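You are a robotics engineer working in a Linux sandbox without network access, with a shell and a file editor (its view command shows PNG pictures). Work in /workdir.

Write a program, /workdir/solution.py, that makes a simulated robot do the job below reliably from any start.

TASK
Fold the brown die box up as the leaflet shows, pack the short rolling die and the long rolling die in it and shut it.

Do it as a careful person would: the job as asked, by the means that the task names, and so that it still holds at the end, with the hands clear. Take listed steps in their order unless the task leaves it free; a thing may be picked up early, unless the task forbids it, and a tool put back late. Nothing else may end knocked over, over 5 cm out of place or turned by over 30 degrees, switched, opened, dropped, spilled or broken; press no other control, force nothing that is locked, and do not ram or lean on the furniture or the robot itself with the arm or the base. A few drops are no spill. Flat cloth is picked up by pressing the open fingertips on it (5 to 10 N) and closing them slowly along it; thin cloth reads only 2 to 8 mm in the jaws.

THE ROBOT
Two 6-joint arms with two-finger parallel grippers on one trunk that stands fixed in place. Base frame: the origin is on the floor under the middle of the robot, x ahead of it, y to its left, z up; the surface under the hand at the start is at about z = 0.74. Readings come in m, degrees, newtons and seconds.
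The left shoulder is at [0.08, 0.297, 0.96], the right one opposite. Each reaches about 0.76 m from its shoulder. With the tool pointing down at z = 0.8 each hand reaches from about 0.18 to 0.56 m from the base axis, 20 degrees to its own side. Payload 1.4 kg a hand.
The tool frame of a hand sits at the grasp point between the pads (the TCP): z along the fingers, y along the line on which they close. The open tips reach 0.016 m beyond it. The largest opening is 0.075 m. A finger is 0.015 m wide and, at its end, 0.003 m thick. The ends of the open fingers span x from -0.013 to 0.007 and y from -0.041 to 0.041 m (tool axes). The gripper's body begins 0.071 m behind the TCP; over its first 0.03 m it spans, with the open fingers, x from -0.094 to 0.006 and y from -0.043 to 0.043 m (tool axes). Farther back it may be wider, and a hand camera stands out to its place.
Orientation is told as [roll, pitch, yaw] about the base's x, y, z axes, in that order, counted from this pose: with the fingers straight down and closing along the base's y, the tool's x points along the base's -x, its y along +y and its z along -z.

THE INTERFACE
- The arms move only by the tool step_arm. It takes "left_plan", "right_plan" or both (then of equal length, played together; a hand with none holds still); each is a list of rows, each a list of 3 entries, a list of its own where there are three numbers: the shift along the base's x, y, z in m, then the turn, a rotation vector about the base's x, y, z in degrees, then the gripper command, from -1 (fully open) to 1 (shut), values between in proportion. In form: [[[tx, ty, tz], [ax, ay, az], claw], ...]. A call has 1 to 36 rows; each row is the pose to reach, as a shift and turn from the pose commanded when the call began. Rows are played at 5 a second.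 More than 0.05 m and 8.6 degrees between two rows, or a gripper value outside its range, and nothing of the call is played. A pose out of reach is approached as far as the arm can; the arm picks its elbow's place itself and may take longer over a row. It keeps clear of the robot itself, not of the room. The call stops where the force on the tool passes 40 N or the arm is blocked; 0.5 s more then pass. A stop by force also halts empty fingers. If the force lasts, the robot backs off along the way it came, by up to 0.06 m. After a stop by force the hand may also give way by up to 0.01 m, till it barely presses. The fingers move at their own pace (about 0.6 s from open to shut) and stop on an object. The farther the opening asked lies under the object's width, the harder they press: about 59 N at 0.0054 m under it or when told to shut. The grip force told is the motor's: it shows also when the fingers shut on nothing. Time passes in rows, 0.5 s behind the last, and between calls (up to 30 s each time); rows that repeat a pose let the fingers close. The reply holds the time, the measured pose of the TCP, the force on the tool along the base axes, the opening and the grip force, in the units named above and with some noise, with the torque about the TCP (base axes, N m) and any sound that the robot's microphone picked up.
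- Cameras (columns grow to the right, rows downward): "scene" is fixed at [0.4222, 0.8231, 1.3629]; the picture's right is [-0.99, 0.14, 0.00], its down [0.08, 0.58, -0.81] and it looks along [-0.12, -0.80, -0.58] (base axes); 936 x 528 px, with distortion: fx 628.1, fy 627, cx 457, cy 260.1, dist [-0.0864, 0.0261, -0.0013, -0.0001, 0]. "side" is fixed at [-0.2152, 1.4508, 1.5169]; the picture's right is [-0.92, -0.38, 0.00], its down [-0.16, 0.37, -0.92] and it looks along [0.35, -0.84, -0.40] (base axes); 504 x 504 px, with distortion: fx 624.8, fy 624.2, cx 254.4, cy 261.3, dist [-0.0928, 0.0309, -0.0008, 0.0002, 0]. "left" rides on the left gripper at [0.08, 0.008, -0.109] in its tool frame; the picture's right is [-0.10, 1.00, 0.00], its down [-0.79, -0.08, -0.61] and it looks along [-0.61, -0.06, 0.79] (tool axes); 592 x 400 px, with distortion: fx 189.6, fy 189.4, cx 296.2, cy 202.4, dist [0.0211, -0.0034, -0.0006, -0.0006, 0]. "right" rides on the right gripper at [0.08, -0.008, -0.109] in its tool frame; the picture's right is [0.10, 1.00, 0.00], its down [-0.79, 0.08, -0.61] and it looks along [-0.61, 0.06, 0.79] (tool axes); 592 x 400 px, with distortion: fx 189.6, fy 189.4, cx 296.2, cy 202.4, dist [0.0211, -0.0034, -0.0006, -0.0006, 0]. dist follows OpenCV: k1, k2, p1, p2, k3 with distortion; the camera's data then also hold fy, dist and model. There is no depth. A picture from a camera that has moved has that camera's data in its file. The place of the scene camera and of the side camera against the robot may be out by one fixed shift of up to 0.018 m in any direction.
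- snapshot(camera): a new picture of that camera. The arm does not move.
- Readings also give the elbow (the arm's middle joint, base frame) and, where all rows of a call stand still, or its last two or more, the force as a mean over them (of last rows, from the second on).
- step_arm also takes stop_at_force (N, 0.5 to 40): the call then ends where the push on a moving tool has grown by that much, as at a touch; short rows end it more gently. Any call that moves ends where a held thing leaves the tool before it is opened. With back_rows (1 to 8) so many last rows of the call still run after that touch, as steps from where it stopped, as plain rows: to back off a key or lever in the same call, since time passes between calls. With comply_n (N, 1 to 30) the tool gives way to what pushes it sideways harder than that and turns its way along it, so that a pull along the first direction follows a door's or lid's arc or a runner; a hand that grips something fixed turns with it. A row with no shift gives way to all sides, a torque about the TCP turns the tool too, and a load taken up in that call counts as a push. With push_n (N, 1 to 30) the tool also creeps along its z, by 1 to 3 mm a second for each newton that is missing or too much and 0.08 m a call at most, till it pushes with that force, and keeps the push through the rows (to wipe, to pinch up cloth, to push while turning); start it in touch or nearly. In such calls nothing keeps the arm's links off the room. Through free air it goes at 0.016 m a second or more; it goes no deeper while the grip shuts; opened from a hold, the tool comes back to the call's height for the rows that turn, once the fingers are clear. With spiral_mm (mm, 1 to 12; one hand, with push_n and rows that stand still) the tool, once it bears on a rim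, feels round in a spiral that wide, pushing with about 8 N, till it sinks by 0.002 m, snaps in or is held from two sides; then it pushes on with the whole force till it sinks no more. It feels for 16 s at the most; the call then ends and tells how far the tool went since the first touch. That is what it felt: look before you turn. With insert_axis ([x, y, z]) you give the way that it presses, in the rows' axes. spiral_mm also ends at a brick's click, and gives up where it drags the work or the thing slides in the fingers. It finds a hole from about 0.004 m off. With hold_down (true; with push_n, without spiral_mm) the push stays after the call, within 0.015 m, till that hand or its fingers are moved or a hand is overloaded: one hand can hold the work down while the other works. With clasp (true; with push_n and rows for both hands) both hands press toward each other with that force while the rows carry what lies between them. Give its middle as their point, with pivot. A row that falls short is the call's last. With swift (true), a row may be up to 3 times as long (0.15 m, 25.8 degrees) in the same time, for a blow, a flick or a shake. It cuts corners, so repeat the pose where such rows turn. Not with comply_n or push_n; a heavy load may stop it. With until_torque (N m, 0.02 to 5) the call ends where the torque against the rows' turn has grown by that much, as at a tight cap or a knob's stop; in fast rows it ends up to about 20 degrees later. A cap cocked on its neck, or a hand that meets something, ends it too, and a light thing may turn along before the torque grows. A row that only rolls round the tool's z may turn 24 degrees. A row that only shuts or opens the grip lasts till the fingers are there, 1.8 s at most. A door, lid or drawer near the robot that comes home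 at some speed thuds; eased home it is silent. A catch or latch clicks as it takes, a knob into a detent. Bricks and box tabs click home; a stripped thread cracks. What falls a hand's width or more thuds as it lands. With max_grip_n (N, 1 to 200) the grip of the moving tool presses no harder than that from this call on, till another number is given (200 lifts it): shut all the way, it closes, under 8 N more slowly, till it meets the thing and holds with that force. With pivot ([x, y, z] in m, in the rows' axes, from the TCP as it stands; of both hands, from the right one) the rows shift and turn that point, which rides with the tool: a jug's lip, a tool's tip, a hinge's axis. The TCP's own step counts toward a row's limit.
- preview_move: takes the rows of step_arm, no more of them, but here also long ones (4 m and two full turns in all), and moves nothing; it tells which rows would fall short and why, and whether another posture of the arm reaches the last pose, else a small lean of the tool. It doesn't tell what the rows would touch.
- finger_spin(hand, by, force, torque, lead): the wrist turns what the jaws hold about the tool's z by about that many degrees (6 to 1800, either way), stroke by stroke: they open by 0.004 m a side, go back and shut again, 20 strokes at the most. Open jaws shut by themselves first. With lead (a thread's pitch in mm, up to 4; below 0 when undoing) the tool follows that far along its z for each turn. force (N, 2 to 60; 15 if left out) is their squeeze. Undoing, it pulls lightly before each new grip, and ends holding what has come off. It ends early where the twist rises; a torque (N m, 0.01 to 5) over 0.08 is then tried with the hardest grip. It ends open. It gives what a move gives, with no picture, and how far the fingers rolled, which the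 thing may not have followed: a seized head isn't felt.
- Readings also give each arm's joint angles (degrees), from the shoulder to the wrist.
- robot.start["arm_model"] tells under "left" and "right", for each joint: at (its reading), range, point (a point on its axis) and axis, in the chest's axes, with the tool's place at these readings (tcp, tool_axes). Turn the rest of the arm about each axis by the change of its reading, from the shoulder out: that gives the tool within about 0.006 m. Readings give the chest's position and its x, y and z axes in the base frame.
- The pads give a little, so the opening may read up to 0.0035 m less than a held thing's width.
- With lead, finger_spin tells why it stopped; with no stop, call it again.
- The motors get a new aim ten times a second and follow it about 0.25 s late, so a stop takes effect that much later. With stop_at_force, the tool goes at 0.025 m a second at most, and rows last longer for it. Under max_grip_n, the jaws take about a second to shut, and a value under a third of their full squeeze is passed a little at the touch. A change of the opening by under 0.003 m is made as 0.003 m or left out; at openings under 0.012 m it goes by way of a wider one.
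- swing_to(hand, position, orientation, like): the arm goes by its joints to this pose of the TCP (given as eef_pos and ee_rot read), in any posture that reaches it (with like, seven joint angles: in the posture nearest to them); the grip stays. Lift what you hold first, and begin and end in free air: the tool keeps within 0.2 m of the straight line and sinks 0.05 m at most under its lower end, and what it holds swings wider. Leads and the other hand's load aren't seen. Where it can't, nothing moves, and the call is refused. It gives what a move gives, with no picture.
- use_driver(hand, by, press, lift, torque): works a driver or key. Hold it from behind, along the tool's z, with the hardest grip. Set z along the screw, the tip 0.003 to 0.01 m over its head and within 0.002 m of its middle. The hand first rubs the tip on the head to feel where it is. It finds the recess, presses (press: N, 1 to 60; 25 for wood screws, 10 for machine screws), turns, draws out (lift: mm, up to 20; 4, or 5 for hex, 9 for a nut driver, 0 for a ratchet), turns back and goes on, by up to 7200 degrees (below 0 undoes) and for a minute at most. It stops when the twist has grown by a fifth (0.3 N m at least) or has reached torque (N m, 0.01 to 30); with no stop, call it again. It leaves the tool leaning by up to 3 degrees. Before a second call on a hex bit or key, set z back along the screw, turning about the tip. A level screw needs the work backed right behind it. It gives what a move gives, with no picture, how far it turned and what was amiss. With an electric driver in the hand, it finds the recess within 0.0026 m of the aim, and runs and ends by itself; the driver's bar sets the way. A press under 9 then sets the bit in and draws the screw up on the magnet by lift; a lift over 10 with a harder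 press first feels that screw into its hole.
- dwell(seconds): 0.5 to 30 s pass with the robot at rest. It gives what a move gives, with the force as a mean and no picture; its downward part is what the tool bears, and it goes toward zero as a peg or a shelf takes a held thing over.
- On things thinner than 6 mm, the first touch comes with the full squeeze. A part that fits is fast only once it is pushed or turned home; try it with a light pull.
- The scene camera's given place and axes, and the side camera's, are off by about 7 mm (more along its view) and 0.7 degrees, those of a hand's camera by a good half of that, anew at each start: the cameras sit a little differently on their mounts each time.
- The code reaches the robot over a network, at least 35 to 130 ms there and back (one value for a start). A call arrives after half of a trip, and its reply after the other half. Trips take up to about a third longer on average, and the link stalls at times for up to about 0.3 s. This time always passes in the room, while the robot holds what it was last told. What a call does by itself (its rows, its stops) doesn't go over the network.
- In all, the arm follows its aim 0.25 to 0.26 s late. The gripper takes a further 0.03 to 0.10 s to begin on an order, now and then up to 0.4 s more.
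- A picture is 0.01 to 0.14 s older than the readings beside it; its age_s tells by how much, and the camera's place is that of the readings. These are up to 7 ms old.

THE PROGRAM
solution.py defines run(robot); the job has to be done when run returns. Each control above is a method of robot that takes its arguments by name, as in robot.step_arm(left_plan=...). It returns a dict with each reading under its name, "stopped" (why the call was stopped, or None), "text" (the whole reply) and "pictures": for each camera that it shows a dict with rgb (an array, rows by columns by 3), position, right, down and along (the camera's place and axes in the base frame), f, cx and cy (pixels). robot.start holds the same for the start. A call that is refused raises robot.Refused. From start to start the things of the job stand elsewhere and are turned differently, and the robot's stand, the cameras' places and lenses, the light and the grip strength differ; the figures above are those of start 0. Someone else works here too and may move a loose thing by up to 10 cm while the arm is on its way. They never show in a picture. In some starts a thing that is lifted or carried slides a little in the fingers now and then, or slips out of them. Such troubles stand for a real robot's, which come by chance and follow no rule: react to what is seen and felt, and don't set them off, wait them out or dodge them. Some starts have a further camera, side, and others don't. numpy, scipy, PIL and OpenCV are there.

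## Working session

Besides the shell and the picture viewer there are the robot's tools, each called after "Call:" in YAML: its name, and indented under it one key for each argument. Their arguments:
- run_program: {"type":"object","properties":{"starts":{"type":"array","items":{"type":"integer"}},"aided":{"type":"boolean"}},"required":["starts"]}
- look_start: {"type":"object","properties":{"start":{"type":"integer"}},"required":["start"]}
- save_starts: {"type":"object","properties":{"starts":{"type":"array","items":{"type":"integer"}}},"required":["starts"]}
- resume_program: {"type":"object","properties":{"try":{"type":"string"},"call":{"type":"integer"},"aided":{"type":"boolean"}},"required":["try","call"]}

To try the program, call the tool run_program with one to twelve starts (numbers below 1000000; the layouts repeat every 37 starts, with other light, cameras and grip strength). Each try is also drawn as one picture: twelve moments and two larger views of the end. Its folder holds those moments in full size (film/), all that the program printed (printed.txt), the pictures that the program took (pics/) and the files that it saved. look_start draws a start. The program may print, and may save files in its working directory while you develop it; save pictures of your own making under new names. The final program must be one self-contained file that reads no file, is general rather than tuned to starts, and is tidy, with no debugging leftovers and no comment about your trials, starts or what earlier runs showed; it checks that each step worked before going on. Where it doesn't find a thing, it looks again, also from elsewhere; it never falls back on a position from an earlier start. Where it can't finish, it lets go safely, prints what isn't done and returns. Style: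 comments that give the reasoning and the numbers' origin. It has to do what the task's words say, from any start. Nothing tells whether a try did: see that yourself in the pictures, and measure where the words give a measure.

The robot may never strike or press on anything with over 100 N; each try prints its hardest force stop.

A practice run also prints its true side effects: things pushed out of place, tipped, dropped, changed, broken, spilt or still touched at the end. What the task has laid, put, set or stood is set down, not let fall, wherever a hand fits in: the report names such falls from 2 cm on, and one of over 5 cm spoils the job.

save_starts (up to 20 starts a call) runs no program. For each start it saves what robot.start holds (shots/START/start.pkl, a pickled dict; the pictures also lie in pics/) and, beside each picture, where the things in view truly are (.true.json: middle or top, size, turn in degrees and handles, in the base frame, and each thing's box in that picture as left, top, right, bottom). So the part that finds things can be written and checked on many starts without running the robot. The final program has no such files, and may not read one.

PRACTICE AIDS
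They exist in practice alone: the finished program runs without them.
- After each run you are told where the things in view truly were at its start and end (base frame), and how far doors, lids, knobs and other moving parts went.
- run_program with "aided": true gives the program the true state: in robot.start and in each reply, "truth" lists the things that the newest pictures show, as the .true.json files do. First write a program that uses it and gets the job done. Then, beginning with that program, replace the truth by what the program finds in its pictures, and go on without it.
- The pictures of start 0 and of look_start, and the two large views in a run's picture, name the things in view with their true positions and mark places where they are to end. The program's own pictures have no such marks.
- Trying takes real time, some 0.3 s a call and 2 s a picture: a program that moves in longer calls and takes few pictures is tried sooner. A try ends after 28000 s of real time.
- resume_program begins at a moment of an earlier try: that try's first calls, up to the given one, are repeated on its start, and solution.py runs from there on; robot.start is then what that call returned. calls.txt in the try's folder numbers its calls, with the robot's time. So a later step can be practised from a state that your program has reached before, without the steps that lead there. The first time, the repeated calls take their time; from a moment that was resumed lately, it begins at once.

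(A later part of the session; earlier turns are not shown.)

Call:
run_program:
  starts: [112,113,114,115,116,117,118,119,120,121,122,123]

```text
start 112: the program ran to its end; ended at 934 s after 406 calls; force stops 0; side effects: none; picture: runs/064_start112/film.png
truly, at the start (base frame, m): brown die box middle [0.426, 0.063, 0.741], turned -83.0 degrees; short rolling die middle [0.319, 0.271, 0.748], turned -156.0 degrees; brown die box inside top [0.428, 0.063, 0.743], turned -83.0 degrees; long rolling die middle [0.503, -0.161, 0.748], turned -57.0 degrees; brown die box left front ear middle [0.332, 0.155, 0.741], turned to -0.0 degrees (shut 90.0, open 0.0); brown die box left side middle [0.414, 0.165, 0.741], turned to -0.0 degrees (shut 90.0, open 0.0); brown die box left back ear middle [0.496, 0.175, 0.741], turned to 0.0 degrees (shut 90.0, open 0.0); brown die box front wall middle [0.344, 0.053, 0.741], turned to -0.0 degrees (shut 90.0, open 0.0); brown die box wall top middle [0.314, 0.049, 0.741], turned to -0.0 degrees (shut 90.0, open 0.0); brown die box inner wall middle [0.285, 0.045, 0.741], turned to -0.0 degrees (shut 90.0, open 0.0); brown die box back wall middle [0.509, 0.073, 0.741], turned to -0.0 degrees (shut 90.0, open 0.0); brown die box left lid wing middle [0.578, 0.173, 0.741], turned to 0.0 degrees (shut 90.0, open 0.0); brown die box right front ear middle [0.357, -0.05, 0.741], turned to -0.0 degrees (shut 90.0, open 0.0); brown die box right side middle [0.439, -0.04, 0.741], turned to -0.0 degrees (shut 90.0, open 0.0); brown die box lid middle [0.586, 0.082, 0.741], turned to -0.0 degrees (shut 90.0, open 0.0); brown die box right back ear middle [0.521, -0.03, 0.741], turned to 0.0 degrees (shut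 90.0, open 0.0)
truly, at the end (base frame, m): brown die box middle [0.387, -0.004, 0.741], turned -2.0 degrees; short rolling die middle [0.408, 0.02, 0.751], turned 179.0 degrees; brown die box inside top [0.387, -0.003, 0.743], turned -2.0 degrees; long rolling die middle [0.397, -0.021, 0.751], turned 0.0 degrees; brown die box wall top middle [0.386, -0.058, 0.795], turned to 84.3 degrees (shut 90.0, open 0.0); brown die box left front ear middle [0.338, -0.056, 0.768], turned to 89.6 degrees (shut 90.0, open 0.0); brown die box left back ear middle [0.341, 0.05, 0.768], turned to 89.5 degrees (shut 90.0, open 0.0); brown die box front wall middle [0.386, -0.061, 0.768], turned to 89.5 degrees (shut 90.0, open 0.0); brown die box back wall middle [0.389, 0.053, 0.768], turned to 87.7 degrees (shut 90.0, open 0.0); brown die box inner wall middle [0.386, -0.054, 0.769], turned to 94.9 degrees (shut 90.0, open 0.0); brown die box lid flap middle [0.386, -0.05, 0.77], turned to 86.2 degrees (shut 90.0, open 0.0); brown die box right front ear middle [0.433, -0.059, 0.768], turned to 89.6 degrees (shut 90.0, open 0.0); brown die box right back ear middle [0.436, 0.048, 0.768], turned to 89.5 degrees (shut 90.0, open 0.0); brown die box left lid wing middle [0.315, 0.002, 0.774], turned to 90.2 degrees (shut 90.0, open 0.0); brown die box left side middle [0.311, -0.002, 0.768], turned to 89.5 degrees (shut 90.0, open 0.0); brown die box lid middle [0.387, 0.003, 0.793], turned to 93.6 degrees (shut 90.0, open 0.0)
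truly, parts that move: brown die box left front ear turns from 90 (shut) to 0 (open) degrees: -0 at the start, -7.2 to 151.2 on the way, 89.6 at the end; brown die box left side turns from 90 (shut) to 0 (open) degrees: -0 at the start, -0 to 138.2 on the way, 89.5 at the end; brown die box left back ear turns from 90 (shut) to 0 (open) degrees: 0 at the start, -7.2 to 152.3 on the way, 89.5 at the end; brown die box front wall turns from 90 (shut) to 0 (open) degrees: -0 at the start, -0 to 91.2 on the way, 89.5 at the end; brown die box wall top turns from 90 (shut) to 0 (open) degrees: -0 at the start, -0 to 103.3 on the way, 84.3 at the end; brown die box inner wall turns from 90 (shut) to 0 (open) degrees: -0 at the start, -6.9 to 112 on the way, 94.9 at the end; brown die box back wall turns from 90 (shut) to 0 (open) degrees: -0 at the start, -0.5 to 90.5 on the way, 87.7 at the end; brown die box left lid wing turns from 90 (shut) to 0 (open) degrees: 0 at the start, 0 to 152.4 on the way, 90.2 at the end
The box is folded, packed and shut.

start 113: the program ran to its end; ended at 954 s after 391 calls; force stops 0; side effects: none; picture: runs/064_start113/film.png
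truly, at the start (base frame, m): brown die box middle [0.383, -0.035, 0.741], turned -72.0 degrees; short rolling die middle [0.318, 0.147, 0.748], turned 87.0 degrees; brown die box inside top [0.384, -0.034, 0.743], turned -72.0 degrees; long rolling die middle [0.467, -0.251, 0.748], turned 87.0 degrees; brown die box right front ear middle [0.336, -0.158, 0.741], turned to -0.0 degrees (shut 90.0, open 0.0); brown die box left side middle [0.351, 0.063, 0.741], turned to -0.0 degrees (shut 90.0, open 0.0); brown die box left front ear middle [0.273, 0.038, 0.741], turned to -0.0 degrees (shut 90.0, open 0.0); brown die box right side middle [0.414, -0.133, 0.741], turned to -0.0 degrees (shut 90.0, open 0.0); brown die box left back ear middle [0.43, 0.089, 0.741], turned to 0.0 degrees (shut 90.0, open 0.0); brown die box front wall middle [0.303, -0.06, 0.741], turned to -0.0 degrees (shut 90.0, open 0.0); brown die box wall top middle [0.275, -0.069, 0.741], turned to -0.0 degrees (shut 90.0, open 0.0); brown die box inner wall middle [0.247, -0.078, 0.741], turned to -0.0 degrees (shut 90.0, open 0.0); brown die box right back ear middle [0.493, -0.108, 0.741], turned to 0.0 degrees (shut 90.0, open 0.0); brown die box back wall middle [0.462, -0.009, 0.741], turned to -0.0 degrees (shut 90.0, open 0.0); brown die box left lid wing middle [0.511, 0.102, 0.741], turned to 0.0 degrees (shut 90.0, open 0.0); brown die box lid middle [0.536, 0.015, 0.741], turned to -0.0 degrees (shut 90.0, open 0.0)
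truly, at the end (base frame, m): brown die box middle [0.384, -0.001, 0.741], turned 1.0 degrees; short rolling die middle [0.402, 0.026, 0.751], turned 179.0 degrees; brown die box inside top [0.384, 0.001, 0.743], turned 1.0 degrees; long rolling die middle [0.395, -0.017, 0.751], turned -1.0 degrees; brown die box wall top middle [0.384, -0.054, 0.795], turned to 81.7 degrees (shut 90.0, open 0.0); brown die box left front ear middle [0.337, -0.055, 0.768], turned to 89.6 degrees (shut 90.0, open 0.0); brown die box left back ear middle [0.336, 0.052, 0.768], turned to 89.5 degrees (shut 90.0, open 0.0); brown die box back wall middle [0.383, 0.057, 0.768], turned to 87.7 degrees (shut 90.0, open 0.0); brown die box front wall middle [0.384, -0.058, 0.768], turned to 89.5 degrees (shut 90.0, open 0.0); brown die box inner wall middle [0.384, -0.051, 0.769], turned to 97.4 degrees (shut 90.0, open 0.0); brown die box lid flap middle [0.384, -0.046, 0.77], turned to 86.2 degrees (shut 90.0, open 0.0); brown die box right back ear middle [0.43, 0.053, 0.768], turned to 89.6 degrees (shut 90.0, open 0.0); brown die box right front ear middle [0.432, -0.054, 0.768], turned to 89.6 degrees (shut 90.0, open 0.0); brown die box left lid wing middle [0.311, 0.003, 0.774], turned to 89.4 degrees (shut 90.0, open 0.0); brown die box lid middle [0.384, 0.006, 0.793], turned to 93.5 degrees (shut 90.0, open 0.0); brown die box left side middle [0.307, -0.002, 0.768], turned to 89.5 degrees (shut 90.0, open 0.0)
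truly, parts that move: brown die box right front ear turns from 90 (shut) to 0 (open) degrees: -0 at the start, -10.1 to 154.2 on the way, 89.6 at the end; brown die box left side turns from 90 (shut) to 0 (open) degrees: -0 at the start, -0 to 140 on the way, 89.5 at the end; brown die box left front ear turns from 90 (shut) to 0 (open) degrees: -0 at the start, -11 to 158.9 on the way, 89.6 at the end; brown die box right side turns from 90 (shut) to 0 (open) degrees: -0 at the start, -0 to 139.6 on the way, 89 at the end; brown die box left back ear turns from 90 (shut) to 0 (open) degrees: 0 at the start, -10.9 to 150.7 on the way, 89.5 at the end; brown die box front wall turns from 90 (shut) to 0 (open) degrees: -0 at the start, -0.1 to 90.5 on the way, 89.5 at the end; brown die box wall top turns from 90 (shut) to 0 (open) degrees: -0 at the start, -0 to 113.8 on the way, 81.7 at the end; brown die box inner wall turns from 90 (shut) to 0 (open) degrees: -0 at the start, -6.1 to 110 on the way, 97.4 at the end
The box is folded, packed and shut.

start 114: the program ran to its end; ended at 935 s after 389 calls; force stops 0; side effects: none; picture: runs/064_start114/film.png
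truly, at the start (base frame, m): brown die box middle [0.458, 0.133, 0.741], turned -43.0 degrees; short rolling die middle [0.306, 0.316, 0.748], turned -47.0 degrees; brown die box inside top [0.459, 0.135, 0.743], turned -43.0 degrees; long rolling die middle [0.295, -0.331, 0.748], turned -56.0 degrees; brown die box left side middle [0.382, 0.204, 0.741], turned to -0.0 degrees (shut 90.0, open 0.0); brown die box left front ear middle [0.326, 0.143, 0.741], turned to -0.0 degrees (shut 90.0, open 0.0); brown die box left back ear middle [0.439, 0.264, 0.741], turned to 0.0 degrees (shut 90.0, open 0.0); brown die box front wall middle [0.401, 0.072, 0.741], turned to -0.0 degrees (shut 90.0, open 0.0); brown die box wall top middle [0.381, 0.051, 0.741], turned to -0.0 degrees (shut 90.0, open 0.0); brown die box inner wall middle [0.36, 0.029, 0.741], turned to -0.0 degrees (shut 90.0, open 0.0); brown die box back wall middle [0.514, 0.194, 0.741], turned to -0.0 degrees (shut 90.0, open 0.0); brown die box left lid wing middle [0.503, 0.315, 0.741], turned to 0.0 degrees (shut 90.0, open 0.0); leaflet middle [0.609, -0.327, 0.873], turned -109.0 degrees; brown die box lid middle [0.568, 0.251, 0.741], turned to -0.0 degrees (shut 90.0, open 0.0); brown die box right side middle [0.533, 0.063, 0.741], turned to -0.0 degrees (shut 90.0, open 0.0); brown die box right front ear middle [0.477, 0.003, 0.741], turned to -0.0 degrees (shut 90.0, open 0.0)
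truly, at the end (base frame, m): brown die box middle [0.385, -0.004, 0.741], turned 0.0 degrees; short rolling die middle [0.401, 0.027, 0.751], turned -1.0 degrees; brown die box inside top [0.385, -0.003, 0.743], turned 0.0 degrees; long rolling die middle [0.396, -0.018, 0.751], turned 0.0 degrees; leaflet middle [0.609, -0.327, 0.873], turned -109.0 degrees; brown die box wall top middle [0.385, -0.058, 0.795], turned to 82.4 degrees (shut 90.0, open 0.0); brown die box left front ear middle [0.337, -0.057, 0.768], turned to 89.6 degrees (shut 90.0, open 0.0); brown die box left back ear middle [0.338, 0.049, 0.768], turned to 89.5 degrees (shut 90.0, open 0.0); brown die box front wall middle [0.385, -0.061, 0.768], turned to 89.5 degrees (shut 90.0, open 0.0); brown die box inner wall middle [0.385, -0.054, 0.769], turned to 96.7 degrees (shut 90.0, open 0.0); brown die box back wall middle [0.385, 0.053, 0.768], turned to 87.7 degrees (shut 90.0, open 0.0); brown die box lid flap middle [0.385, -0.05, 0.771], turned to 86.5 degrees (shut 90.0, open 0.0); brown die box right front ear middle [0.432, -0.058, 0.768], turned to 89.6 degrees (shut 90.0, open 0.0); brown die box right back ear middle [0.432, 0.049, 0.768], turned to 89.5 degrees (shut 90.0, open 0.0); brown die box left side middle [0.308, -0.004, 0.768], turned to 89.5 degrees (shut 90.0, open 0.0); brown die box left lid wing middle [0.313, 0.001, 0.775], turned to 90.3 degrees (shut 90.0, open 0.0)
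truly, parts that move: brown die box left side turns from 90 (shut) to 0 (open) degrees: -0 at the start, -0 to 139.2 on the way, 89.5 at the end; brown die box left front ear turns from 90 (shut) to 0 (open) degrees: -0 at the start, -9.3 to 153.6 on the way, 89.6 at the end; brown die box left back ear turns from 90 (shut) to 0 (open) degrees: 0 at the start, -9.3 to 152 on the way, 89.5 at the end; brown die box front wall turns from 90 (shut) to 0 (open) degrees: -0 at the start, -0 to 90.5 on the way, 89.5 at the end; brown die box wall top turns from 90 (shut) to 0 (open) degrees: -0 at the start, -0 to 98.4 on the way, 82.4 at the end; brown die box inner wall turns from 90 (shut) to 0 (open) degrees: -0 at the start, -3.8 to 110.4 on the way, 96.7 at the end; brown die box back wall turns from 90 (shut) to 0 (open) degrees: -0 at the start, -0.5 to 90.5 on the way, 87.7 at the end; brown die box left lid wing turns from 90 (shut) to 0 (open) degrees: 0 at the start, 0 to 152.5 on the way, 90.3 at the end
The box is folded, packed and shut.

start 115: the program ran to its end; ended at 958 s after 397 calls; force stops 0; side effects: none; picture: runs/064_start115/film.png
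truly, at the start (base frame, m): brown die box middle [0.367, -0.043, 0.741], turned -117.0 degrees; short rolling die middle [0.282, 0.232, 0.748], turned 52.0 degrees; brown die box inside top [0.368, -0.044, 0.743], turned -117.0 degrees; long rolling die middle [0.25, -0.248, 0.748], turned -69.0 degrees; brown die box right side middle [0.32, -0.135, 0.741], turned to -0.0 degrees (shut 90.0, open 0.0); brown die box right front ear middle [0.247, -0.098, 0.741], turned to -0.0 degrees (shut 90.0, open 0.0); brown die box right back ear middle [0.394, -0.172, 0.741], turned to 0.0 degrees (shut 90.0, open 0.0); brown die box inner wall middle [0.24, 0.021, 0.741], turned to -0.0 degrees (shut 90.0, open 0.0); brown die box wall top middle [0.266, 0.008, 0.741], turned to -0.0 degrees (shut 90.0, open 0.0); brown die box front wall middle [0.293, -0.006, 0.741], turned to -0.0 degrees (shut 90.0, open 0.0); brown die box left front ear middle [0.34, 0.086, 0.741], turned to -0.0 degrees (shut 90.0, open 0.0); brown die box back wall middle [0.441, -0.081, 0.741], turned to -0.0 degrees (shut 90.0, open 0.0); brown die box right lid wing middle [0.472, -0.198, 0.741], turned to 0.0 degrees (shut 90.0, open 0.0); brown die box left side middle [0.413, 0.049, 0.741], turned to -0.0 degrees (shut 90.0, open 0.0); brown die box lid middle [0.511, -0.116, 0.741], turned to -0.0 degrees (shut 90.0, open 0.0); brown die box left back ear middle [0.487, 0.011, 0.741], turned to 0.0 degrees (shut 90.0, open 0.0)
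truly, at the end (base frame, m): brown die box middle [0.382, -0.004, 0.741], turned 1.0 degrees; short rolling die middle [0.4, 0.019, 0.751], turned -1.0 degrees; brown die box inside top [0.382, -0.002, 0.743], turned 1.0 degrees; long rolling die middle [0.394, -0.021, 0.751], turned 1.0 degrees; brown die box wall top middle [0.383, -0.058, 0.795], turned to 88.3 degrees (shut 90.0, open 0.0); brown die box left front ear middle [0.336, -0.058, 0.768], turned to 89.6 degrees (shut 90.0, open 0.0); brown die box left back ear middle [0.334, 0.049, 0.768], turned to 89.5 degrees (shut 90.0, open 0.0); brown die box front wall middle [0.383, -0.061, 0.768], turned to 89.5 degrees (shut 90.0, open 0.0); brown die box back wall middle [0.381, 0.054, 0.768], turned to 87.7 degrees (shut 90.0, open 0.0); brown die box inner wall middle [0.383, -0.054, 0.768], turned to 91.0 degrees (shut 90.0, open 0.0); brown die box lid flap middle [0.383, -0.049, 0.771], turned to 86.5 degrees (shut 90.0, open 0.0); brown die box right front ear middle [0.431, -0.057, 0.768], turned to 89.6 degrees (shut 90.0, open 0.0); brown die box right back ear middle [0.429, 0.05, 0.768], turned to 89.5 degrees (shut 90.0, open 0.0); brown die box left side middle [0.306, -0.005, 0.768], turned to 90.0 degrees (shut 90.0, open 0.0); brown die box left lid wing middle [0.31, -0.001, 0.775], turned to 90.1 degrees (shut 90.0, open 0.0); brown die box lid middle [0.382, 0.003, 0.793], turned to 93.3 degrees (shut 90.0, open 0.0)
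truly, parts that move: brown die box right side turns from 90 (shut) to 0 (open) degrees: -0 at the start, -0 to 139.4 on the way, 89.4 at the end; brown die box right front ear turns from 90 (shut) to 0 (open) degrees: -0 at the start, -9.8 to 153.1 on the way, 89.6 at the end; brown die box right back ear turns from 90 (shut) to 0 (open) degrees: 0 at the start, -9.8 to 152.8 on the way, 89.5 at the end; brown die box inner wall turns from 90 (shut) to 0 (open) degrees: -0 at the start, -4.8 to 110.4 on the way, 91 at the end; brown die box wall top turns from 90 (shut) to 0 (open) degrees: -0 at the start, -0 to 111.7 on the way, 88.3 at the end; brown die box front wall turns from 90 (shut) to 0 (open) degrees: -0 at the start, -0 to 90.5 on the way, 89.5 at the end; brown die box left front ear turns from 90 (shut) to 0 (open) degrees: -0 at the start, -10.6 to 153.1 on the way, 89.6 at the end; brown die box back wall turns from 90 (shut) to 0 (open) degrees: -0 at the start, -0.5 to 90.5 on the way, 87.7 at the end
The box is folded, packed and shut.

start 116: the program ran to its end; ended at 977 s after 411 calls; force stops 0; side effects: none; picture: runs/064_start116/film.png
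truly, at the start (base frame, m): brown die box middle [0.402, -0.012, 0.741], turned 156.0 degrees; short rolling die middle [0.33, 0.218, 0.748], turned -132.0 degrees; brown die box inside top [0.401, -0.013, 0.743], turned 156.0 degrees; long rolling die middle [0.344, -0.31, 0.748], turned 36.0 degrees; brown die box lid middle [0.336, -0.159, 0.741], turned to -0.0 degrees (shut 90.0, open 0.0); brown die box left lid wing middle [0.418, -0.198, 0.741], turned to 0.0 degrees (shut 90.0, open 0.0); brown die box lid flap middle [0.306, -0.226, 0.741], turned to -0.0 degrees (shut 90.0, open 0.0); brown die box back wall middle [0.368, -0.088, 0.741], turned to -0.0 degrees (shut 90.0, open 0.0); brown die box right lid wing middle [0.252, -0.124, 0.741], turned to 0.0 degrees (shut 90.0, open 0.0); brown die box left back ear middle [0.462, -0.129, 0.741], turned to 0.0 degrees (shut 90.0, open 0.0); brown die box right back ear middle [0.274, -0.045, 0.741], turned to 0.0 degrees (shut 90.0, open 0.0); brown die box left side middle [0.496, -0.054, 0.741], turned to -0.0 degrees (shut 90.0, open 0.0); brown die box right side middle [0.308, 0.03, 0.741], turned to -0.0 degrees (shut 90.0, open 0.0); brown die box front wall middle [0.436, 0.064, 0.741], turned to -0.0 degrees (shut 90.0, open 0.0); brown die box left front ear middle [0.53, 0.022, 0.741], turned to -0.0 degrees (shut 90.0, open 0.0); brown die box right front ear middle [0.341, 0.106, 0.741], turned to -0.0 degrees (shut 90.0, open 0.0)
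truly, at the end (base frame, m): brown die box middle [0.383, -0.003, 0.741], turned -1.0 degrees; short rolling die middle [0.404, 0.022, 0.751], turned 176.0 degrees; brown die box inside top [0.383, -0.001, 0.743], turned -1.0 degrees; long rolling die middle [0.396, -0.019, 0.751], turned -1.0 degrees; brown die box wall top middle [0.383, -0.056, 0.795], turned to 81.3 degrees (shut 90.0, open 0.0); brown die box left front ear middle [0.335, -0.056, 0.768], turned to 89.6 degrees (shut 90.0, open 0.0); brown die box left back ear middle [0.337, 0.051, 0.768], turned to 89.5 degrees (shut 90.0, open 0.0); brown die box front wall middle [0.383, -0.059, 0.768], turned to 89.5 degrees (shut 90.0, open 0.0); brown die box back wall middle [0.384, 0.055, 0.768], turned to 87.7 degrees (shut 90.0, open 0.0); brown die box inner wall middle [0.383, -0.052, 0.769], turned to 97.9 degrees (shut 90.0, open 0.0); brown die box lid flap middle [0.383, -0.048, 0.771], turned to 86.4 degrees (shut 90.0, open 0.0); leaflet middle [0.642, -0.419, 0.873], turned -104.0 degrees; brown die box right front ear middle [0.43, -0.057, 0.768], turned to 89.6 degrees (shut 90.0, open 0.0); brown die box right back ear middle [0.431, 0.05, 0.768], turned to 89.5 degrees (shut 90.0, open 0.0); brown die box left lid wing middle [0.311, 0.003, 0.775], turned to 89.6 degrees (shut 90.0, open 0.0); brown die box left side middle [0.307, -0.002, 0.768], turned to 89.5 degrees (shut 90.0, open 0.0)
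truly, parts that move: brown die box lid turns from 90 (shut) to 0 (open) degrees: -0 at the start, -2.8 to 93.3 on the way, 93.3 at the end; brown die box left lid wing turns from 90 (shut) to 0 (open) degrees: 0 at the start, 0 to 151.1 on the way, 89.6 at the end; brown die box lid flap turns from 90 (shut) to 0 (open) degrees: -0 at the start, -14.9 to 114.4 on the way, 86.4 at the end; brown die box back wall turns from 90 (shut) to 0 (open) degrees: -0 at the start, -0.5 to 90.5 on the way, 87.7 at the end; brown die box right lid wing turns from 90 (shut) to 0 (open) degrees: 0 at the start, 0 to 152.8 on the way, 90.7 at the end; brown die box left back ear turns from 90 (shut) to 0 (open) degrees: 0 at the start, -8.5 to 151.2 on the way, 89.5 at the end; brown die box right back ear turns from 90 (shut) to 0 (open) degrees: 0 at the start, -10 to 152.3 on the way, 89.5 at the end; brown die box left side turns from 90 (shut) to 0 (open) degrees: -0 at the start, -0 to 138.8 on the way, 89.5 at the end
The box is folded, packed and shut.

start 117: the program ran to its end; ended at 1026 s after 435 calls; force stops 0; side effects: none; picture: runs/064_start117/film.png
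truly, at the start (base frame, m): brown die box middle [0.493, 0.129, 0.741], turned -37.0 degrees; short rolling die middle [0.63, 0.411, 0.748], turned 35.0 degrees; brown die box inside top [0.494, 0.13, 0.743], turned -37.0 degrees; long rolling die middle [0.581, -0.168, 0.748], turned 84.0 degrees; brown die box left back ear middle [0.461, 0.257, 0.741], turned to 0.0 degrees (shut 90.0, open 0.0); brown die box left lid wing middle [0.52, 0.314, 0.741], turned to 0.0 degrees (shut 90.0, open 0.0); brown die box left side middle [0.411, 0.191, 0.741], turned to -0.0 degrees (shut 90.0, open 0.0)
truly, at the end (base frame, m): brown die box middle [0.382, -0.004, 0.741], turned 2.0 degrees; short rolling die middle [0.403, 0.023, 0.751], turned -4.0 degrees; brown die box inside top [0.382, -0.002, 0.743], turned 2.0 degrees; long rolling die middle [0.394, -0.019, 0.751], turned 2.0 degrees; brown die box wall top middle [0.384, -0.057, 0.795], turned to 86.1 degrees (shut 90.0, open 0.0); brown die box left front ear middle [0.337, -0.059, 0.768], turned to 89.6 degrees (shut 90.0, open 0.0); brown die box front wall middle [0.384, -0.061, 0.768], turned to 89.5 degrees (shut 90.0, open 0.0); brown die box left back ear middle [0.333, 0.048, 0.768], turned to 89.5 degrees (shut 90.0, open 0.0); brown die box inner wall middle [0.384, -0.053, 0.769], turned to 93.1 degrees (shut 90.0, open 0.0); brown die box back wall middle [0.381, 0.054, 0.768], turned to 87.7 degrees (shut 90.0, open 0.0); brown die box lid flap middle [0.384, -0.049, 0.77], turned to 85.8 degrees (shut 90.0, open 0.0); brown die box right front ear middle [0.431, -0.056, 0.768], turned to 89.6 degrees (shut 90.0, open 0.0); brown die box right back ear middle [0.428, 0.051, 0.768], turned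 to 89.5 degrees (shut 90.0, open 0.0); brown die box left side middle [0.306, -0.006, 0.768], turned to 89.6 degrees (shut 90.0, open 0.0); brown die box left lid wing middle [0.31, -0.001, 0.774], turned to 89.5 degrees (shut 90.0, open 0.0); brown die box lid middle [0.382, 0.003, 0.793], turned to 93.9 degrees (shut 90.0, open 0.0)
truly, parts that move: brown die box left back ear turns from 90 (shut) to 0 (open) degrees: 0 at the start, -8.5 to 153.3 on the way, 89.5 at the end; brown die box left lid wing turns from 90 (shut) to 0 (open) degrees: 0 at the start, 0 to 151.1 on the way, 89.5 at the end; brown die box left side turns from 90 (shut) to 0 (open) degrees: -0 at the start, -0 to 138.8 on the way, 89.6 at the end; brown die box left front ear turns from 90 (shut) to 0 (open) degrees: -0 at the start, -8.5 to 152.6 on the way, 89.6 at the end; brown die box back wall turns from 90 (shut) to 0 (open) degrees: -0 at the start, -0.6 to 90.5 on the way, 87.7 at the end; brown die box lid turns from 90 (shut) to 0 (open) degrees: -0 at the start, -0.1 to 93.9 on the way, 93.9 at the end; brown die box front wall turns from 90 (shut) to 0 (open) degrees: -0 at the start, -0.1 to 90.8 on the way, 89.5 at the end; brown die box wall top turns from 90 (shut) to 0 (open) degrees: -0 at the start, -0 to 109.1 on the way, 86.1 at the end
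Could not move the long die aside: the right hand holds 0.0 mm, not 28.
The box is folded, packed and shut.

start 118: the program ran to its end; ended at 953 s after 389 calls; force stops 0; side effects: none; picture: runs/064_start118/film.png
truly, at the start (base frame, m): brown die box middle [0.375, 0.032, 0.741], turned 165.0 degrees; short rolling die middle [0.38, 0.254, 0.748], turned -65.0 degrees; brown die box inside top [0.375, 0.03, 0.743], turned 165.0 degrees; long rolling die middle [0.515, -0.336, 0.748], turned -129.0 degrees; brown die box lid middle [0.334, -0.124, 0.741], turned to -0.0 degrees (shut 90.0, open 0.0); brown die box right front ear middle [0.296, 0.138, 0.741], turned to -0.0 degrees (shut 90.0, open 0.0); brown die box right side middle [0.275, 0.058, 0.741], turned to -0.0 degrees (shut 90.0, open 0.0); brown die box back wall middle [0.354, -0.049, 0.741], turned to -0.0 degrees (shut 90.0, open 0.0); brown die box right lid wing middle [0.246, -0.104, 0.741], turned to 0.0 degrees (shut 90.0, open 0.0); brown die box front wall middle [0.396, 0.113, 0.741], turned to -0.0 degrees (shut 90.0, open 0.0); brown die box lid flap middle [0.316, -0.195, 0.741], turned to -0.0 degrees (shut 90.0, open 0.0); brown die box wall top middle [0.404, 0.142, 0.741], turned to -0.0 degrees (shut 90.0, open 0.0); brown die box right back ear middle [0.255, -0.022, 0.741], turned to 0.0 degrees (shut 90.0, open 0.0); brown die box inner wall middle [0.411, 0.17, 0.741], turned to -0.0 degrees (shut 90.0, open 0.0); brown die box left lid wing middle [0.421, -0.15, 0.741], turned to 0.0 degrees (shut 90.0, open 0.0); brown die box left back ear middle [0.454, -0.074, 0.741], turned to 0.0 degrees (shut 90.0, open 0.0)
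truly, at the end (base frame, m): brown die box middle [0.384, -0.007, 0.741], turned 2.0 degrees; short rolling die middle [0.403, 0.027, 0.751], turned -1.0 degrees; brown die box inside top [0.384, -0.005, 0.743], turned 2.0 degrees; long rolling die middle [0.393, -0.019, 0.751], turned -178.0 degrees; brown die box left front ear middle [0.338, -0.062, 0.768], turned to 89.6 degrees (shut 90.0, open 0.0); brown die box wall top middle [0.386, -0.06, 0.795], turned to 83.2 degrees (shut 90.0, open 0.0); brown die box front wall middle [0.386, -0.063, 0.768], turned to 89.5 degrees (shut 90.0, open 0.0); brown die box inner wall middle [0.386, -0.056, 0.769], turned to 96.0 degrees (shut 90.0, open 0.0); brown die box left back ear middle [0.335, 0.045, 0.768], turned to 89.5 degrees (shut 90.0, open 0.0); brown die box lid flap middle [0.386, -0.052, 0.771], turned to 86.8 degrees (shut 90.0, open 0.0); brown die box back wall middle [0.382, 0.051, 0.768], turned to 87.6 degrees (shut 90.0, open 0.0); brown die box right front ear middle [0.433, -0.058, 0.768], turned to 89.6 degrees (shut 90.0, open 0.0); brown die box right back ear middle [0.43, 0.048, 0.768], turned to 89.5 degrees (shut 90.0, open 0.0); brown die box left side middle [0.307, -0.009, 0.768], turned to 89.4 degrees (shut 90.0, open 0.0); brown die box left lid wing middle [0.312, -0.004, 0.775], turned to 89.1 degrees (shut 90.0, open 0.0); brown die box lid middle [0.384, 0.001, 0.794], turned to 93.0 degrees (shut 90.0, open 0.0)
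truly, parts that move: brown die box lid turns from 90 (shut) to 0 (open) degrees: -0 at the start, -0.1 to 93 on the way, 93 at the end; brown die box right front ear turns from 90 (shut) to 0 (open) degrees: -0 at the start, -10.7 to 153.7 on the way, 89.6 at the end; brown die box right side turns from 90 (shut) to 0 (open) degrees: -0 at the start, -0 to 139.8 on the way, 89.6 at the end; brown die box back wall turns from 90 (shut) to 0 (open) degrees: -0 at the start, -0.5 to 90.5 on the way, 87.6 at the end; brown die box right lid wing turns from 90 (shut) to 0 (open) degrees: 0 at the start, 0 to 152.5 on the way, 90 at the end; brown die box front wall turns from 90 (shut) to 0 (open) degrees: -0 at the start, -0.1 to 90.5 on the way, 89.5 at the end; brown die box lid flap turns from 90 (shut) to 0 (open) degrees: -0 at the start, -14.8 to 126.1 on the way, 86.8 at the end; brown die box wall top turns from 90 (shut) to 0 (open) degrees: -0 at the start, -0 to 110.6 on the way, 83.2 at the end
The box is folded, packed and shut.

start 119: the program ran to its end; ended at 987 s after 410 calls; force stops 0; side effects: none; picture: runs/064_start119/film.png
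truly, at the start (base frame, m): brown die box middle [0.288, 0.005, 0.741], turned -127.0 degrees; short rolling die middle [0.249, 0.253, 0.748], turned 108.0 degrees; brown die box inside top [0.289, 0.004, 0.743], turned -127.0 degrees; long rolling die middle [0.37, -0.251, 0.748], turned -175.0 degrees; brown die box left side middle [0.351, 0.087, 0.741], turned to -0.0 degrees (shut 90.0, open 0.0); brown die box left front ear middle [0.285, 0.137, 0.741], turned to -0.0 degrees (shut 90.0, open 0.0); brown die box left back ear middle [0.416, 0.036, 0.741], turned to 0.0 degrees (shut 90.0, open 0.0); brown die box right side middle [0.225, -0.077, 0.741], turned to -0.0 degrees (shut 90.0, open 0.0); brown die box right back ear middle [0.291, -0.127, 0.741], turned to 0.0 degrees (shut 90.0, open 0.0); brown die box front wall middle [0.222, 0.055, 0.741], turned to -0.0 degrees (shut 90.0, open 0.0); brown die box wall top middle [0.198, 0.073, 0.741], turned to -0.0 degrees (shut 90.0, open 0.0); brown die box inner wall middle [0.175, 0.091, 0.741], turned to -0.0 degrees (shut 90.0, open 0.0); brown die box back wall middle [0.354, -0.046, 0.741], turned to -0.0 degrees (shut 90.0, open 0.0); brown die box right front ear middle [0.16, -0.027, 0.741], turned to -0.0 degrees (shut 90.0, open 0.0); brown die box right lid wing middle [0.363, -0.167, 0.741], turned to 0.0 degrees (shut 90.0, open 0.0); brown die box left lid wing middle [0.473, -0.023, 0.741], turned to 0.0 degrees (shut 90.0, open 0.0)
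truly, at the end (base frame, m): brown die box middle [0.383, -0.006, 0.741], turned -2.0 degrees; short rolling die middle [0.404, 0.02, 0.751], turned 174.0 degrees; brown die box inside top [0.384, -0.004, 0.743], turned -2.0 degrees; long rolling die middle [0.397, -0.022, 0.751], turned 178.0 degrees; brown die box wall top middle [0.381, -0.059, 0.795], turned to 80.9 degrees (shut 90.0, open 0.0); brown die box left front ear middle [0.334, -0.057, 0.768], turned to 89.6 degrees (shut 90.0, open 0.0); brown die box front wall middle [0.381, -0.063, 0.768], turned to 89.5 degrees (shut 90.0, open 0.0); brown die box left back ear middle [0.338, 0.05, 0.768], turned to 89.5 degrees (shut 90.0, open 0.0); brown die box inner wall middle [0.381, -0.056, 0.769], turned to 98.2 degrees (shut 90.0, open 0.0); brown die box lid flap middle [0.382, -0.051, 0.771], turned to 86.6 degrees (shut 90.0, open 0.0); leaflet middle [0.639, -0.366, 0.873], turned -100.0 degrees; brown die box back wall middle [0.386, 0.052, 0.768], turned to 87.7 degrees (shut 90.0, open 0.0); brown die box right back ear middle [0.433, 0.045, 0.768], turned to 89.5 degrees (shut 90.0, open 0.0); brown die box left lid wing middle [0.312, 0.002, 0.775], turned to 90.3 degrees (shut 90.0, open 0.0); brown die box left side middle [0.307, -0.003, 0.768], turned to 89.5 degrees (shut 90.0, open 0.0); brown die box lid middle [0.384, 0.001, 0.794], turned to 93.2 degrees (shut 90.0, open 0.0)
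truly, parts that move: brown die box left side turns from 90 (shut) to 0 (open) degrees: -0 at the start, -0 to 138.8 on the way, 89.5 at the end; brown die box left front ear turns from 90 (shut) to 0 (open) degrees: -0 at the start, -8.5 to 154.9 on the way, 89.6 at the end; brown die box left back ear turns from 90 (shut) to 0 (open) degrees: 0 at the start, -8.4 to 154.8 on the way, 89.5 at the end; brown die box right side turns from 90 (shut) to 0 (open) degrees: -0 at the start, -0 to 139.9 on the way, 89.4 at the end; brown die box right back ear turns from 90 (shut) to 0 (open) degrees: 0 at the start, -10.9 to 149.1 on the way, 89.5 at the end; brown die box front wall turns from 90 (shut) to 0 (open) degrees: -0 at the start, -0.1 to 90.4 on the way, 89.5 at the end; brown die box wall top turns from 90 (shut) to 0 (open) degrees: -0 at the start, -0 to 108 on the way, 80.9 at the end; brown die box inner wall turns from 90 (shut) to 0 (open) degrees: -0 at the start, -5 to 106.6 on the way, 98.2 at the end
The box is folded, packed and shut.

start 120: the program ran to its end; ended at 939 s after 398 calls; force stops 0; side effects: none; picture: runs/064_start120/film.png
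truly, at the start (base frame, m): brown die box middle [0.496, 0.068, 0.741], turned -57.0 degrees; short rolling die middle [0.251, 0.085, 0.748], turned -126.0 degrees; brown die box inside top [0.497, 0.069, 0.743], turned -57.0 degrees; long rolling die middle [0.301, -0.196, 0.748], turned 107.0 degrees; brown die box left front ear middle [0.37, 0.109, 0.741], turned to -0.0 degrees (shut 90.0, open 0.0); brown die box left side middle [0.439, 0.154, 0.741], turned to -0.0 degrees (shut 90.0, open 0.0); brown die box inner wall middle [0.377, -0.01, 0.741], turned to -0.0 degrees (shut 90.0, open 0.0); brown die box left back ear middle [0.508, 0.2, 0.741], turned to 0.0 degrees (shut 90.0, open 0.0); brown die box wall top middle [0.401, 0.006, 0.741], turned to -0.0 degrees (shut 90.0, open 0.0); brown die box front wall middle [0.426, 0.022, 0.741], turned to -0.0 degrees (shut 90.0, open 0.0); brown die box right front ear middle [0.484, -0.063, 0.741], turned to -0.0 degrees (shut 90.0, open 0.0); brown die box back wall middle [0.565, 0.114, 0.741], turned to -0.0 degrees (shut 90.0, open 0.0); brown die box left lid wing middle [0.583, 0.234, 0.741], turned to 0.0 degrees (shut 90.0, open 0.0); brown die box lid middle [0.631, 0.157, 0.741], turned to -0.0 degrees (shut 90.0, open 0.0); brown die box right side middle [0.553, -0.018, 0.741], turned to -0.0 degrees (shut 90.0, open 0.0); brown die box right back ear middle [0.621, 0.028, 0.741], turned to 0.0 degrees (shut 90.0, open 0.0)
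truly, at the end (base frame, m): brown die box middle [0.385, -0.006, 0.741], turned 1.0 degrees; short rolling die middle [0.401, 0.019, 0.751], turned 178.0 degrees; brown die box inside top [0.385, -0.005, 0.743], turned 1.0 degrees; long rolling die middle [0.396, -0.021, 0.751], turned 1.0 degrees; brown die box wall top middle [0.385, -0.06, 0.795], turned to 81.1 degrees (shut 90.0, open 0.0); brown die box left front ear middle [0.338, -0.06, 0.768], turned to 89.6 degrees (shut 90.0, open 0.0); brown die box front wall middle [0.385, -0.063, 0.768], turned to 89.5 degrees (shut 90.0, open 0.0); brown die box inner wall middle [0.385, -0.056, 0.769], turned to 98.1 degrees (shut 90.0, open 0.0); brown die box left back ear middle [0.336, 0.046, 0.768], turned to 89.5 degrees (shut 90.0, open 0.0); brown die box lid flap middle [0.385, -0.051, 0.772], turned to 87.2 degrees (shut 90.0, open 0.0); brown die box back wall middle [0.384, 0.051, 0.768], turned to 87.6 degrees (shut 90.0, open 0.0); brown die box right front ear middle [0.433, -0.059, 0.768], turned to 89.6 degrees (shut 90.0, open 0.0); brown die box right back ear middle [0.431, 0.048, 0.768], turned to 89.5 degrees (shut 90.0, open 0.0); brown die box left side middle [0.308, -0.007, 0.768], turned to 89.3 degrees (shut 90.0, open 0.0); brown die box left lid wing middle [0.312, -0.003, 0.775], turned to 89.3 degrees (shut 90.0, open 0.0); brown die box lid middle [0.384, 0.001, 0.794], turned to 92.6 degrees (shut 90.0, open 0.0)
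truly, parts that move: brown die box left front ear turns from 90 (shut) to 0 (open) degrees: -0 at the start, -10.9 to 154.9 on the way, 89.6 at the end; brown die box left side turns from 90 (shut) to 0 (open) degrees: -0 at the start, -0 to 139.9 on the way, 89.3 at the end; brown die box inner wall turns from 90 (shut) to 0 (open) degrees: -0 at the start, -3.8 to 110.5 on the way, 98.1 at the end; brown die box left back ear turns from 90 (shut) to 0 (open) degrees: 0 at the start, -10.9 to 152.6 on the way, 89.5 at the end; brown die box wall top turns from 90 (shut) to 0 (open) degrees: -0 at the start, -0 to 99.6 on the way, 81.1 at the end; brown die box front wall turns from 90 (shut) to 0 (open) degrees: -0 at the start, -0.1 to 90.5 on the way, 89.5 at the end; brown die box right front ear turns from 90 (shut) to 0 (open) degrees: -0 at the start, -12.4 to 153.1 on the way, 89.6 at the end; brown die box back wall turns from 90 (shut) to 0 (open) degrees: -0 at the start, -0.6 to 90.5 on the way, 87.6 at the end
The box is folded, packed and shut.

start 121: the program ran to its end; ended at 931 s after 397 calls; force stops 0; side effects: none; picture: runs/064_start121/film.png
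truly, at the start (base frame, m): brown die box middle [0.472, -0.058, 0.741], turned -103.0 degrees; short rolling die middle [0.382, 0.154, 0.748], turned 70.0 degrees; brown die box inside top [0.474, -0.059, 0.743], turned -103.0 degrees; long rolling die middle [0.562, -0.303, 0.748], turned 76.0 degrees; brown die box right front ear middle [0.368, -0.14, 0.741], turned to -0.0 degrees (shut 90.0, open 0.0); brown die box left front ear middle [0.416, 0.061, 0.741], turned to -0.0 degrees (shut 90.0, open 0.0); brown die box inner wall middle [0.334, -0.025, 0.741], turned to -0.0 degrees (shut 90.0, open 0.0); brown die box right side middle [0.449, -0.159, 0.741], turned to -0.0 degrees (shut 90.0, open 0.0); brown die box wall top middle [0.362, -0.032, 0.741], turned to -0.0 degrees (shut 90.0, open 0.0); brown die box front wall middle [0.391, -0.039, 0.741], turned to -0.0 degrees (shut 90.0, open 0.0); brown die box right back ear middle [0.529, -0.178, 0.741], turned to 0.0 degrees (shut 90.0, open 0.0); brown die box left side middle [0.496, 0.042, 0.741], turned to -0.0 degrees (shut 90.0, open 0.0); brown die box back wall middle [0.553, -0.077, 0.741], turned to -0.0 degrees (shut 90.0, open 0.0); brown die box right lid wing middle [0.611, -0.184, 0.741], turned to 0.0 degrees (shut 90.0, open 0.0); brown die box left back ear middle [0.576, 0.023, 0.741], turned to 0.0 degrees (shut 90.0, open 0.0); brown die box lid middle [0.629, -0.095, 0.741], turned to -0.0 degrees (shut 90.0, open 0.0)
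truly, at the end (base frame, m): brown die box middle [0.386, -0.002, 0.741], turned -3.0 degrees; short rolling die middle [0.402, 0.027, 0.751], turned 179.0 degrees; brown die box inside top [0.386, 0.0, 0.743], turned -3.0 degrees; long rolling die middle [0.39, -0.017, 0.751], turned 179.0 degrees; brown die box wall top middle [0.383, -0.056, 0.795], turned to 87.1 degrees (shut 90.0, open 0.0); brown die box left back ear middle [0.341, 0.054, 0.768], turned to 89.5 degrees (shut 90.0, open 0.0); brown die box left front ear middle [0.336, -0.053, 0.768], turned to 89.6 degrees (shut 90.0, open 0.0); brown die box front wall middle [0.383, -0.059, 0.768], turned to 89.5 degrees (shut 90.0, open 0.0); brown die box back wall middle [0.389, 0.056, 0.768], turned to 87.7 degrees (shut 90.0, open 0.0); brown die box inner wall middle [0.383, -0.052, 0.769], turned to 92.1 degrees (shut 90.0, open 0.0); brown die box lid flap middle [0.384, -0.047, 0.768], turned to 85.3 degrees (shut 90.0, open 0.0); brown die box right front ear middle [0.43, -0.058, 0.768], turned to 89.6 degrees (shut 90.0, open 0.0); brown die box right back ear middle [0.436, 0.049, 0.768], turned to 89.5 degrees (shut 90.0, open 0.0); brown die box left lid wing middle [0.314, 0.007, 0.774], turned to 89.5 degrees (shut 90.0, open 0.0); brown die box lid middle [0.386, 0.005, 0.792], turned to 94.4 degrees (shut 90.0, open 0.0); brown die box left side middle [0.309, 0.002, 0.768], turned to 89.7 degrees (shut 90.0, open 0.0)
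truly, parts that move: brown die box right front ear turns from 90 (shut) to 0 (open) degrees: -0 at the start, -8.2 to 153.4 on the way, 89.6 at the end; brown die box left front ear turns from 90 (shut) to 0 (open) degrees: -0 at the start, -11.1 to 155.4 on the way, 89.6 at the end; brown die box inner wall turns from 90 (shut) to 0 (open) degrees: -0 at the start, -6.8 to 111.3 on the way, 92.1 at the end; brown die box right side turns from 90 (shut) to 0 (open) degrees: -0 at the start, -0 to 138.6 on the way, 89.4 at the end; brown die box wall top turns from 90 (shut) to 0 (open) degrees: -0 at the start, -0 to 114.9 on the way, 87.1 at the end; brown die box front wall turns from 90 (shut) to 0 (open) degrees: -0 at the start, -0.1 to 91.8 on the way, 89.5 at the end; brown die box right back ear turns from 90 (shut) to 0 (open) degrees: 0 at the start, -8.1 to 153 on the way, 89.5 at the end; brown die box left side turns from 90 (shut) to 0 (open) degrees: -0 at the start, -0 to 140 on the way, 89.7 at the end
The box is folded, packed and shut.

start 122: the program ran to its end; ended at 1030 s after 414 calls; force stops 0; side effects: none; picture: runs/064_start122/film.png
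truly, at the start (base frame, m): brown die box middle [0.486, -0.064, 0.741], turned -31.0 degrees; short rolling die middle [0.372, 0.192, 0.748], turned 74.0 degrees; brown die box inside top [0.487, -0.062, 0.743], turned -31.0 degrees; long rolling die middle [0.601, -0.209, 0.748], turned -91.0 degrees; brown die box left back ear middle [0.439, 0.06, 0.741], turned to 0.0 degrees (shut 90.0, open 0.0); brown die box left side middle [0.397, -0.011, 0.741], turned to -0.0 degrees (shut 90.0, open 0.0); brown die box left lid wing middle [0.491, 0.124, 0.741], turned to 0.0 degrees (shut 90.0, open 0.0); brown die box left front ear middle [0.355, -0.082, 0.741], turned to -0.0 degrees (shut 90.0, open 0.0); brown die box back wall middle [0.528, 0.008, 0.741], turned to -0.0 degrees (shut 90.0, open 0.0); brown die box lid middle [0.568, 0.075, 0.741], turned to -0.0 degrees (shut 90.0, open 0.0); brown die box front wall middle [0.443, -0.135, 0.741], turned to -0.0 degrees (shut 90.0, open 0.0); brown die box lid flap middle [0.605, 0.138, 0.741], turned to -0.0 degrees (shut 90.0, open 0.0); brown die box wall top middle [0.428, -0.161, 0.741], turned to -0.0 degrees (shut 90.0, open 0.0); brown die box inner wall middle [0.413, -0.186, 0.741], turned to -0.0 degrees (shut 90.0, open 0.0); brown die box right lid wing middle [0.647, 0.031, 0.741], turned to 0.0 degrees (shut 90.0, open 0.0); brown die box right back ear middle [0.616, -0.045, 0.741], turned to 0.0 degrees (shut 90.0, open 0.0)
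truly, at the end (base frame, m): brown die box middle [0.381, 0.001, 0.741], turned 1.0 degrees; short rolling die middle [0.399, 0.025, 0.751], turned 179.0 degrees; brown die box inside top [0.381, 0.003, 0.743], turned 1.0 degrees; long rolling die middle [0.392, -0.015, 0.751], turned -179.0 degrees; brown die box wall top middle [0.382, -0.053, 0.795], turned to 82.6 degrees (shut 90.0, open 0.0); brown die box left front ear middle [0.335, -0.053, 0.768], turned to 89.6 degrees (shut 90.0, open 0.0); brown die box left back ear middle [0.333, 0.054, 0.768], turned to 89.5 degrees (shut 90.0, open 0.0); brown die box front wall middle [0.382, -0.056, 0.768], turned to 89.5 degrees (shut 90.0, open 0.0); brown die box back wall middle [0.381, 0.059, 0.768], turned to 87.6 degrees (shut 90.0, open 0.0); brown die box inner wall middle [0.382, -0.049, 0.769], turned to 96.6 degrees (shut 90.0, open 0.0); brown die box lid flap middle [0.382, -0.044, 0.773], turned to 87.6 degrees (shut 90.0, open 0.0); brown die box right back ear middle [0.428, 0.055, 0.768], turned to 89.5 degrees (shut 90.0, open 0.0); brown die box right front ear middle [0.43, -0.052, 0.768], turned to 89.6 degrees (shut 90.0, open 0.0); brown die box left lid wing middle [0.309, 0.004, 0.776], turned to 89.8 degrees (shut 90.0, open 0.0); brown die box lid middle [0.381, 0.008, 0.795], turned to 92.1 degrees (shut 90.0, open 0.0); brown die box left side middle [0.305, 0.0, 0.768], turned to 89.5 degrees (shut 90.0, open 0.0)
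truly, parts that move: brown die box left back ear turns from 90 (shut) to 0 (open) degrees: 0 at the start, -9.9 to 152.2 on the way, 89.5 at the end; brown die box left side turns from 90 (shut) to 0 (open) degrees: -0 at the start, -0 to 139.4 on the way, 89.5 at the end; brown die box left lid wing turns from 90 (shut) to 0 (open) degrees: 0 at the start, 0 to 151.6 on the way, 89.8 at the end; brown die box left front ear turns from 90 (shut) to 0 (open) degrees: -0 at the start, -9.9 to 152.6 on the way, 89.6 at the end; brown die box back wall turns from 90 (shut) to 0 (open) degrees: -0 at the start, -0.5 to 90.5 on the way, 87.6 at the end; brown die box lid turns from 90 (shut) to 0 (open) degrees: -0 at the start, -0.3 to 92.1 on the way, 92.1 at the end; brown die box front wall turns from 90 (shut) to 0 (open) degrees: -0 at the start, -0 to 90.5 on the way, 89.5 at the end; brown die box lid flap turns from 90 (shut) to 0 (open) degrees: -0 at the start, -15.9 to 110.4 on the way, 87.6 at the end
The box is folded, packed and shut.

start 123: the program ran to its end; ended at 932 s after 401 calls; force stops 0; side effects: none; picture: runs/064_start123/film.png
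truly, at the start (base frame, m): brown die box middle [0.465, -0.078, 0.741], turned -120.0 degrees; short rolling die middle [0.382, 0.107, 0.748], turned -16.0 degrees; brown die box inside top [0.467, -0.078, 0.743], turned -120.0 degrees; long rolling die middle [0.502, -0.313, 0.748], turned -159.0 degrees; brown die box inner wall middle [0.342, -0.006, 0.741], turned to -0.0 degrees (shut 90.0, open 0.0); brown die box wall top middle [0.367, -0.021, 0.741], turned to -0.0 degrees (shut 90.0, open 0.0); brown die box front wall middle [0.393, -0.036, 0.741], turned to -0.0 degrees (shut 90.0, open 0.0); brown die box left front ear middle [0.446, 0.053, 0.741], turned to -0.0 degrees (shut 90.0, open 0.0); brown die box right front ear middle [0.342, -0.125, 0.741], turned to -0.0 degrees (shut 90.0, open 0.0); brown die box left side middle [0.517, 0.012, 0.741], turned to -0.0 degrees (shut 90.0, open 0.0); brown die box right side middle [0.414, -0.167, 0.741], turned to -0.0 degrees (shut 90.0, open 0.0); brown die box back wall middle [0.537, -0.119, 0.741], turned to -0.0 degrees (shut 90.0, open 0.0); brown die box left back ear middle [0.588, -0.03, 0.741], turned to 0.0 degrees (shut 90.0, open 0.0); brown die box right back ear middle [0.485, -0.208, 0.741], turned to 0.0 degrees (shut 90.0, open 0.0)
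truly, at the end (base frame, m): brown die box middle [0.381, 0.003, 0.741], turned 0.0 degrees; short rolling die middle [0.397, 0.022, 0.751], turned -4.0 degrees; brown die box inside top [0.381, 0.004, 0.743], turned 0.0 degrees; long rolling die middle [0.394, -0.011, 0.751], turned -179.0 degrees; brown die box left back ear middle [0.333, 0.056, 0.768], turned to 89.4 degrees (shut 90.0, open 0.0); brown die box wall top middle [0.381, -0.051, 0.795], turned to 83.7 degrees (shut 90.0, open 0.0); brown die box left front ear middle [0.334, -0.051, 0.768], turned to 89.6 degrees (shut 90.0, open 0.0); brown die box back wall middle [0.38, 0.06, 0.768], turned to 87.6 degrees (shut 90.0, open 0.0); brown die box front wall middle [0.381, -0.054, 0.768], turned to 89.5 degrees (shut 90.0, open 0.0); brown die box inner wall middle [0.381, -0.047, 0.769], turned to 95.5 degrees (shut 90.0, open 0.0); brown die box lid flap middle [0.381, -0.043, 0.772], turned to 87.2 degrees (shut 90.0, open 0.0); brown die box right back ear middle [0.428, 0.056, 0.768], turned to 89.4 degrees (shut 90.0, open 0.0); brown die box right front ear middle [0.429, -0.05, 0.768], turned to 89.6 degrees (shut 90.0, open 0.0); brown die box left lid wing middle [0.308, 0.006, 0.775], turned to 89.4 degrees (shut 90.0, open 0.0); brown die box lid middle [0.381, 0.01, 0.794], turned to 92.5 degrees (shut 90.0, open 0.0); brown die box left side middle [0.304, 0.002, 0.768], turned to 89.3 degrees (shut 90.0, open 0.0)
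truly, parts that move: brown die box inner wall turns from 90 (shut) to 0 (open) degrees: -0 at the start, -7.1 to 112 on the way, 95.5 at the end; brown die box wall top turns from 90 (shut) to 0 (open) degrees: -0 at the start, -0 to 104 on the way, 83.7 at the end; brown die box front wall turns from 90 (shut) to 0 (open) degrees: -0 at the start, -0 to 91 on the way, 89.5 at the end; brown die box left front ear turns from 90 (shut) to 0 (open) degrees: -0 at the start, -10.8 to 155.2 on the way, 89.6 at the end; brown die box right front ear turns from 90 (shut) to 0 (open) degrees: -0 at the start, -8.5 to 151 on the way, 89.6 at the end; brown die box left side turns from 90 (shut) to 0 (open) degrees: -0 at the start, -0 to 139.9 on the way, 89.3 at the end; brown die box right side turns from 90 (shut) to 0 (open) degrees: -0 at the start, -0 to 138.8 on the way, 89.1 at the end; brown die box back wall turns from 90 (shut) to 0 (open) degrees: -0 at the start, -0.5 to 90.5 on the way, 87.6 at the end
The box is folded, packed and shut.
```

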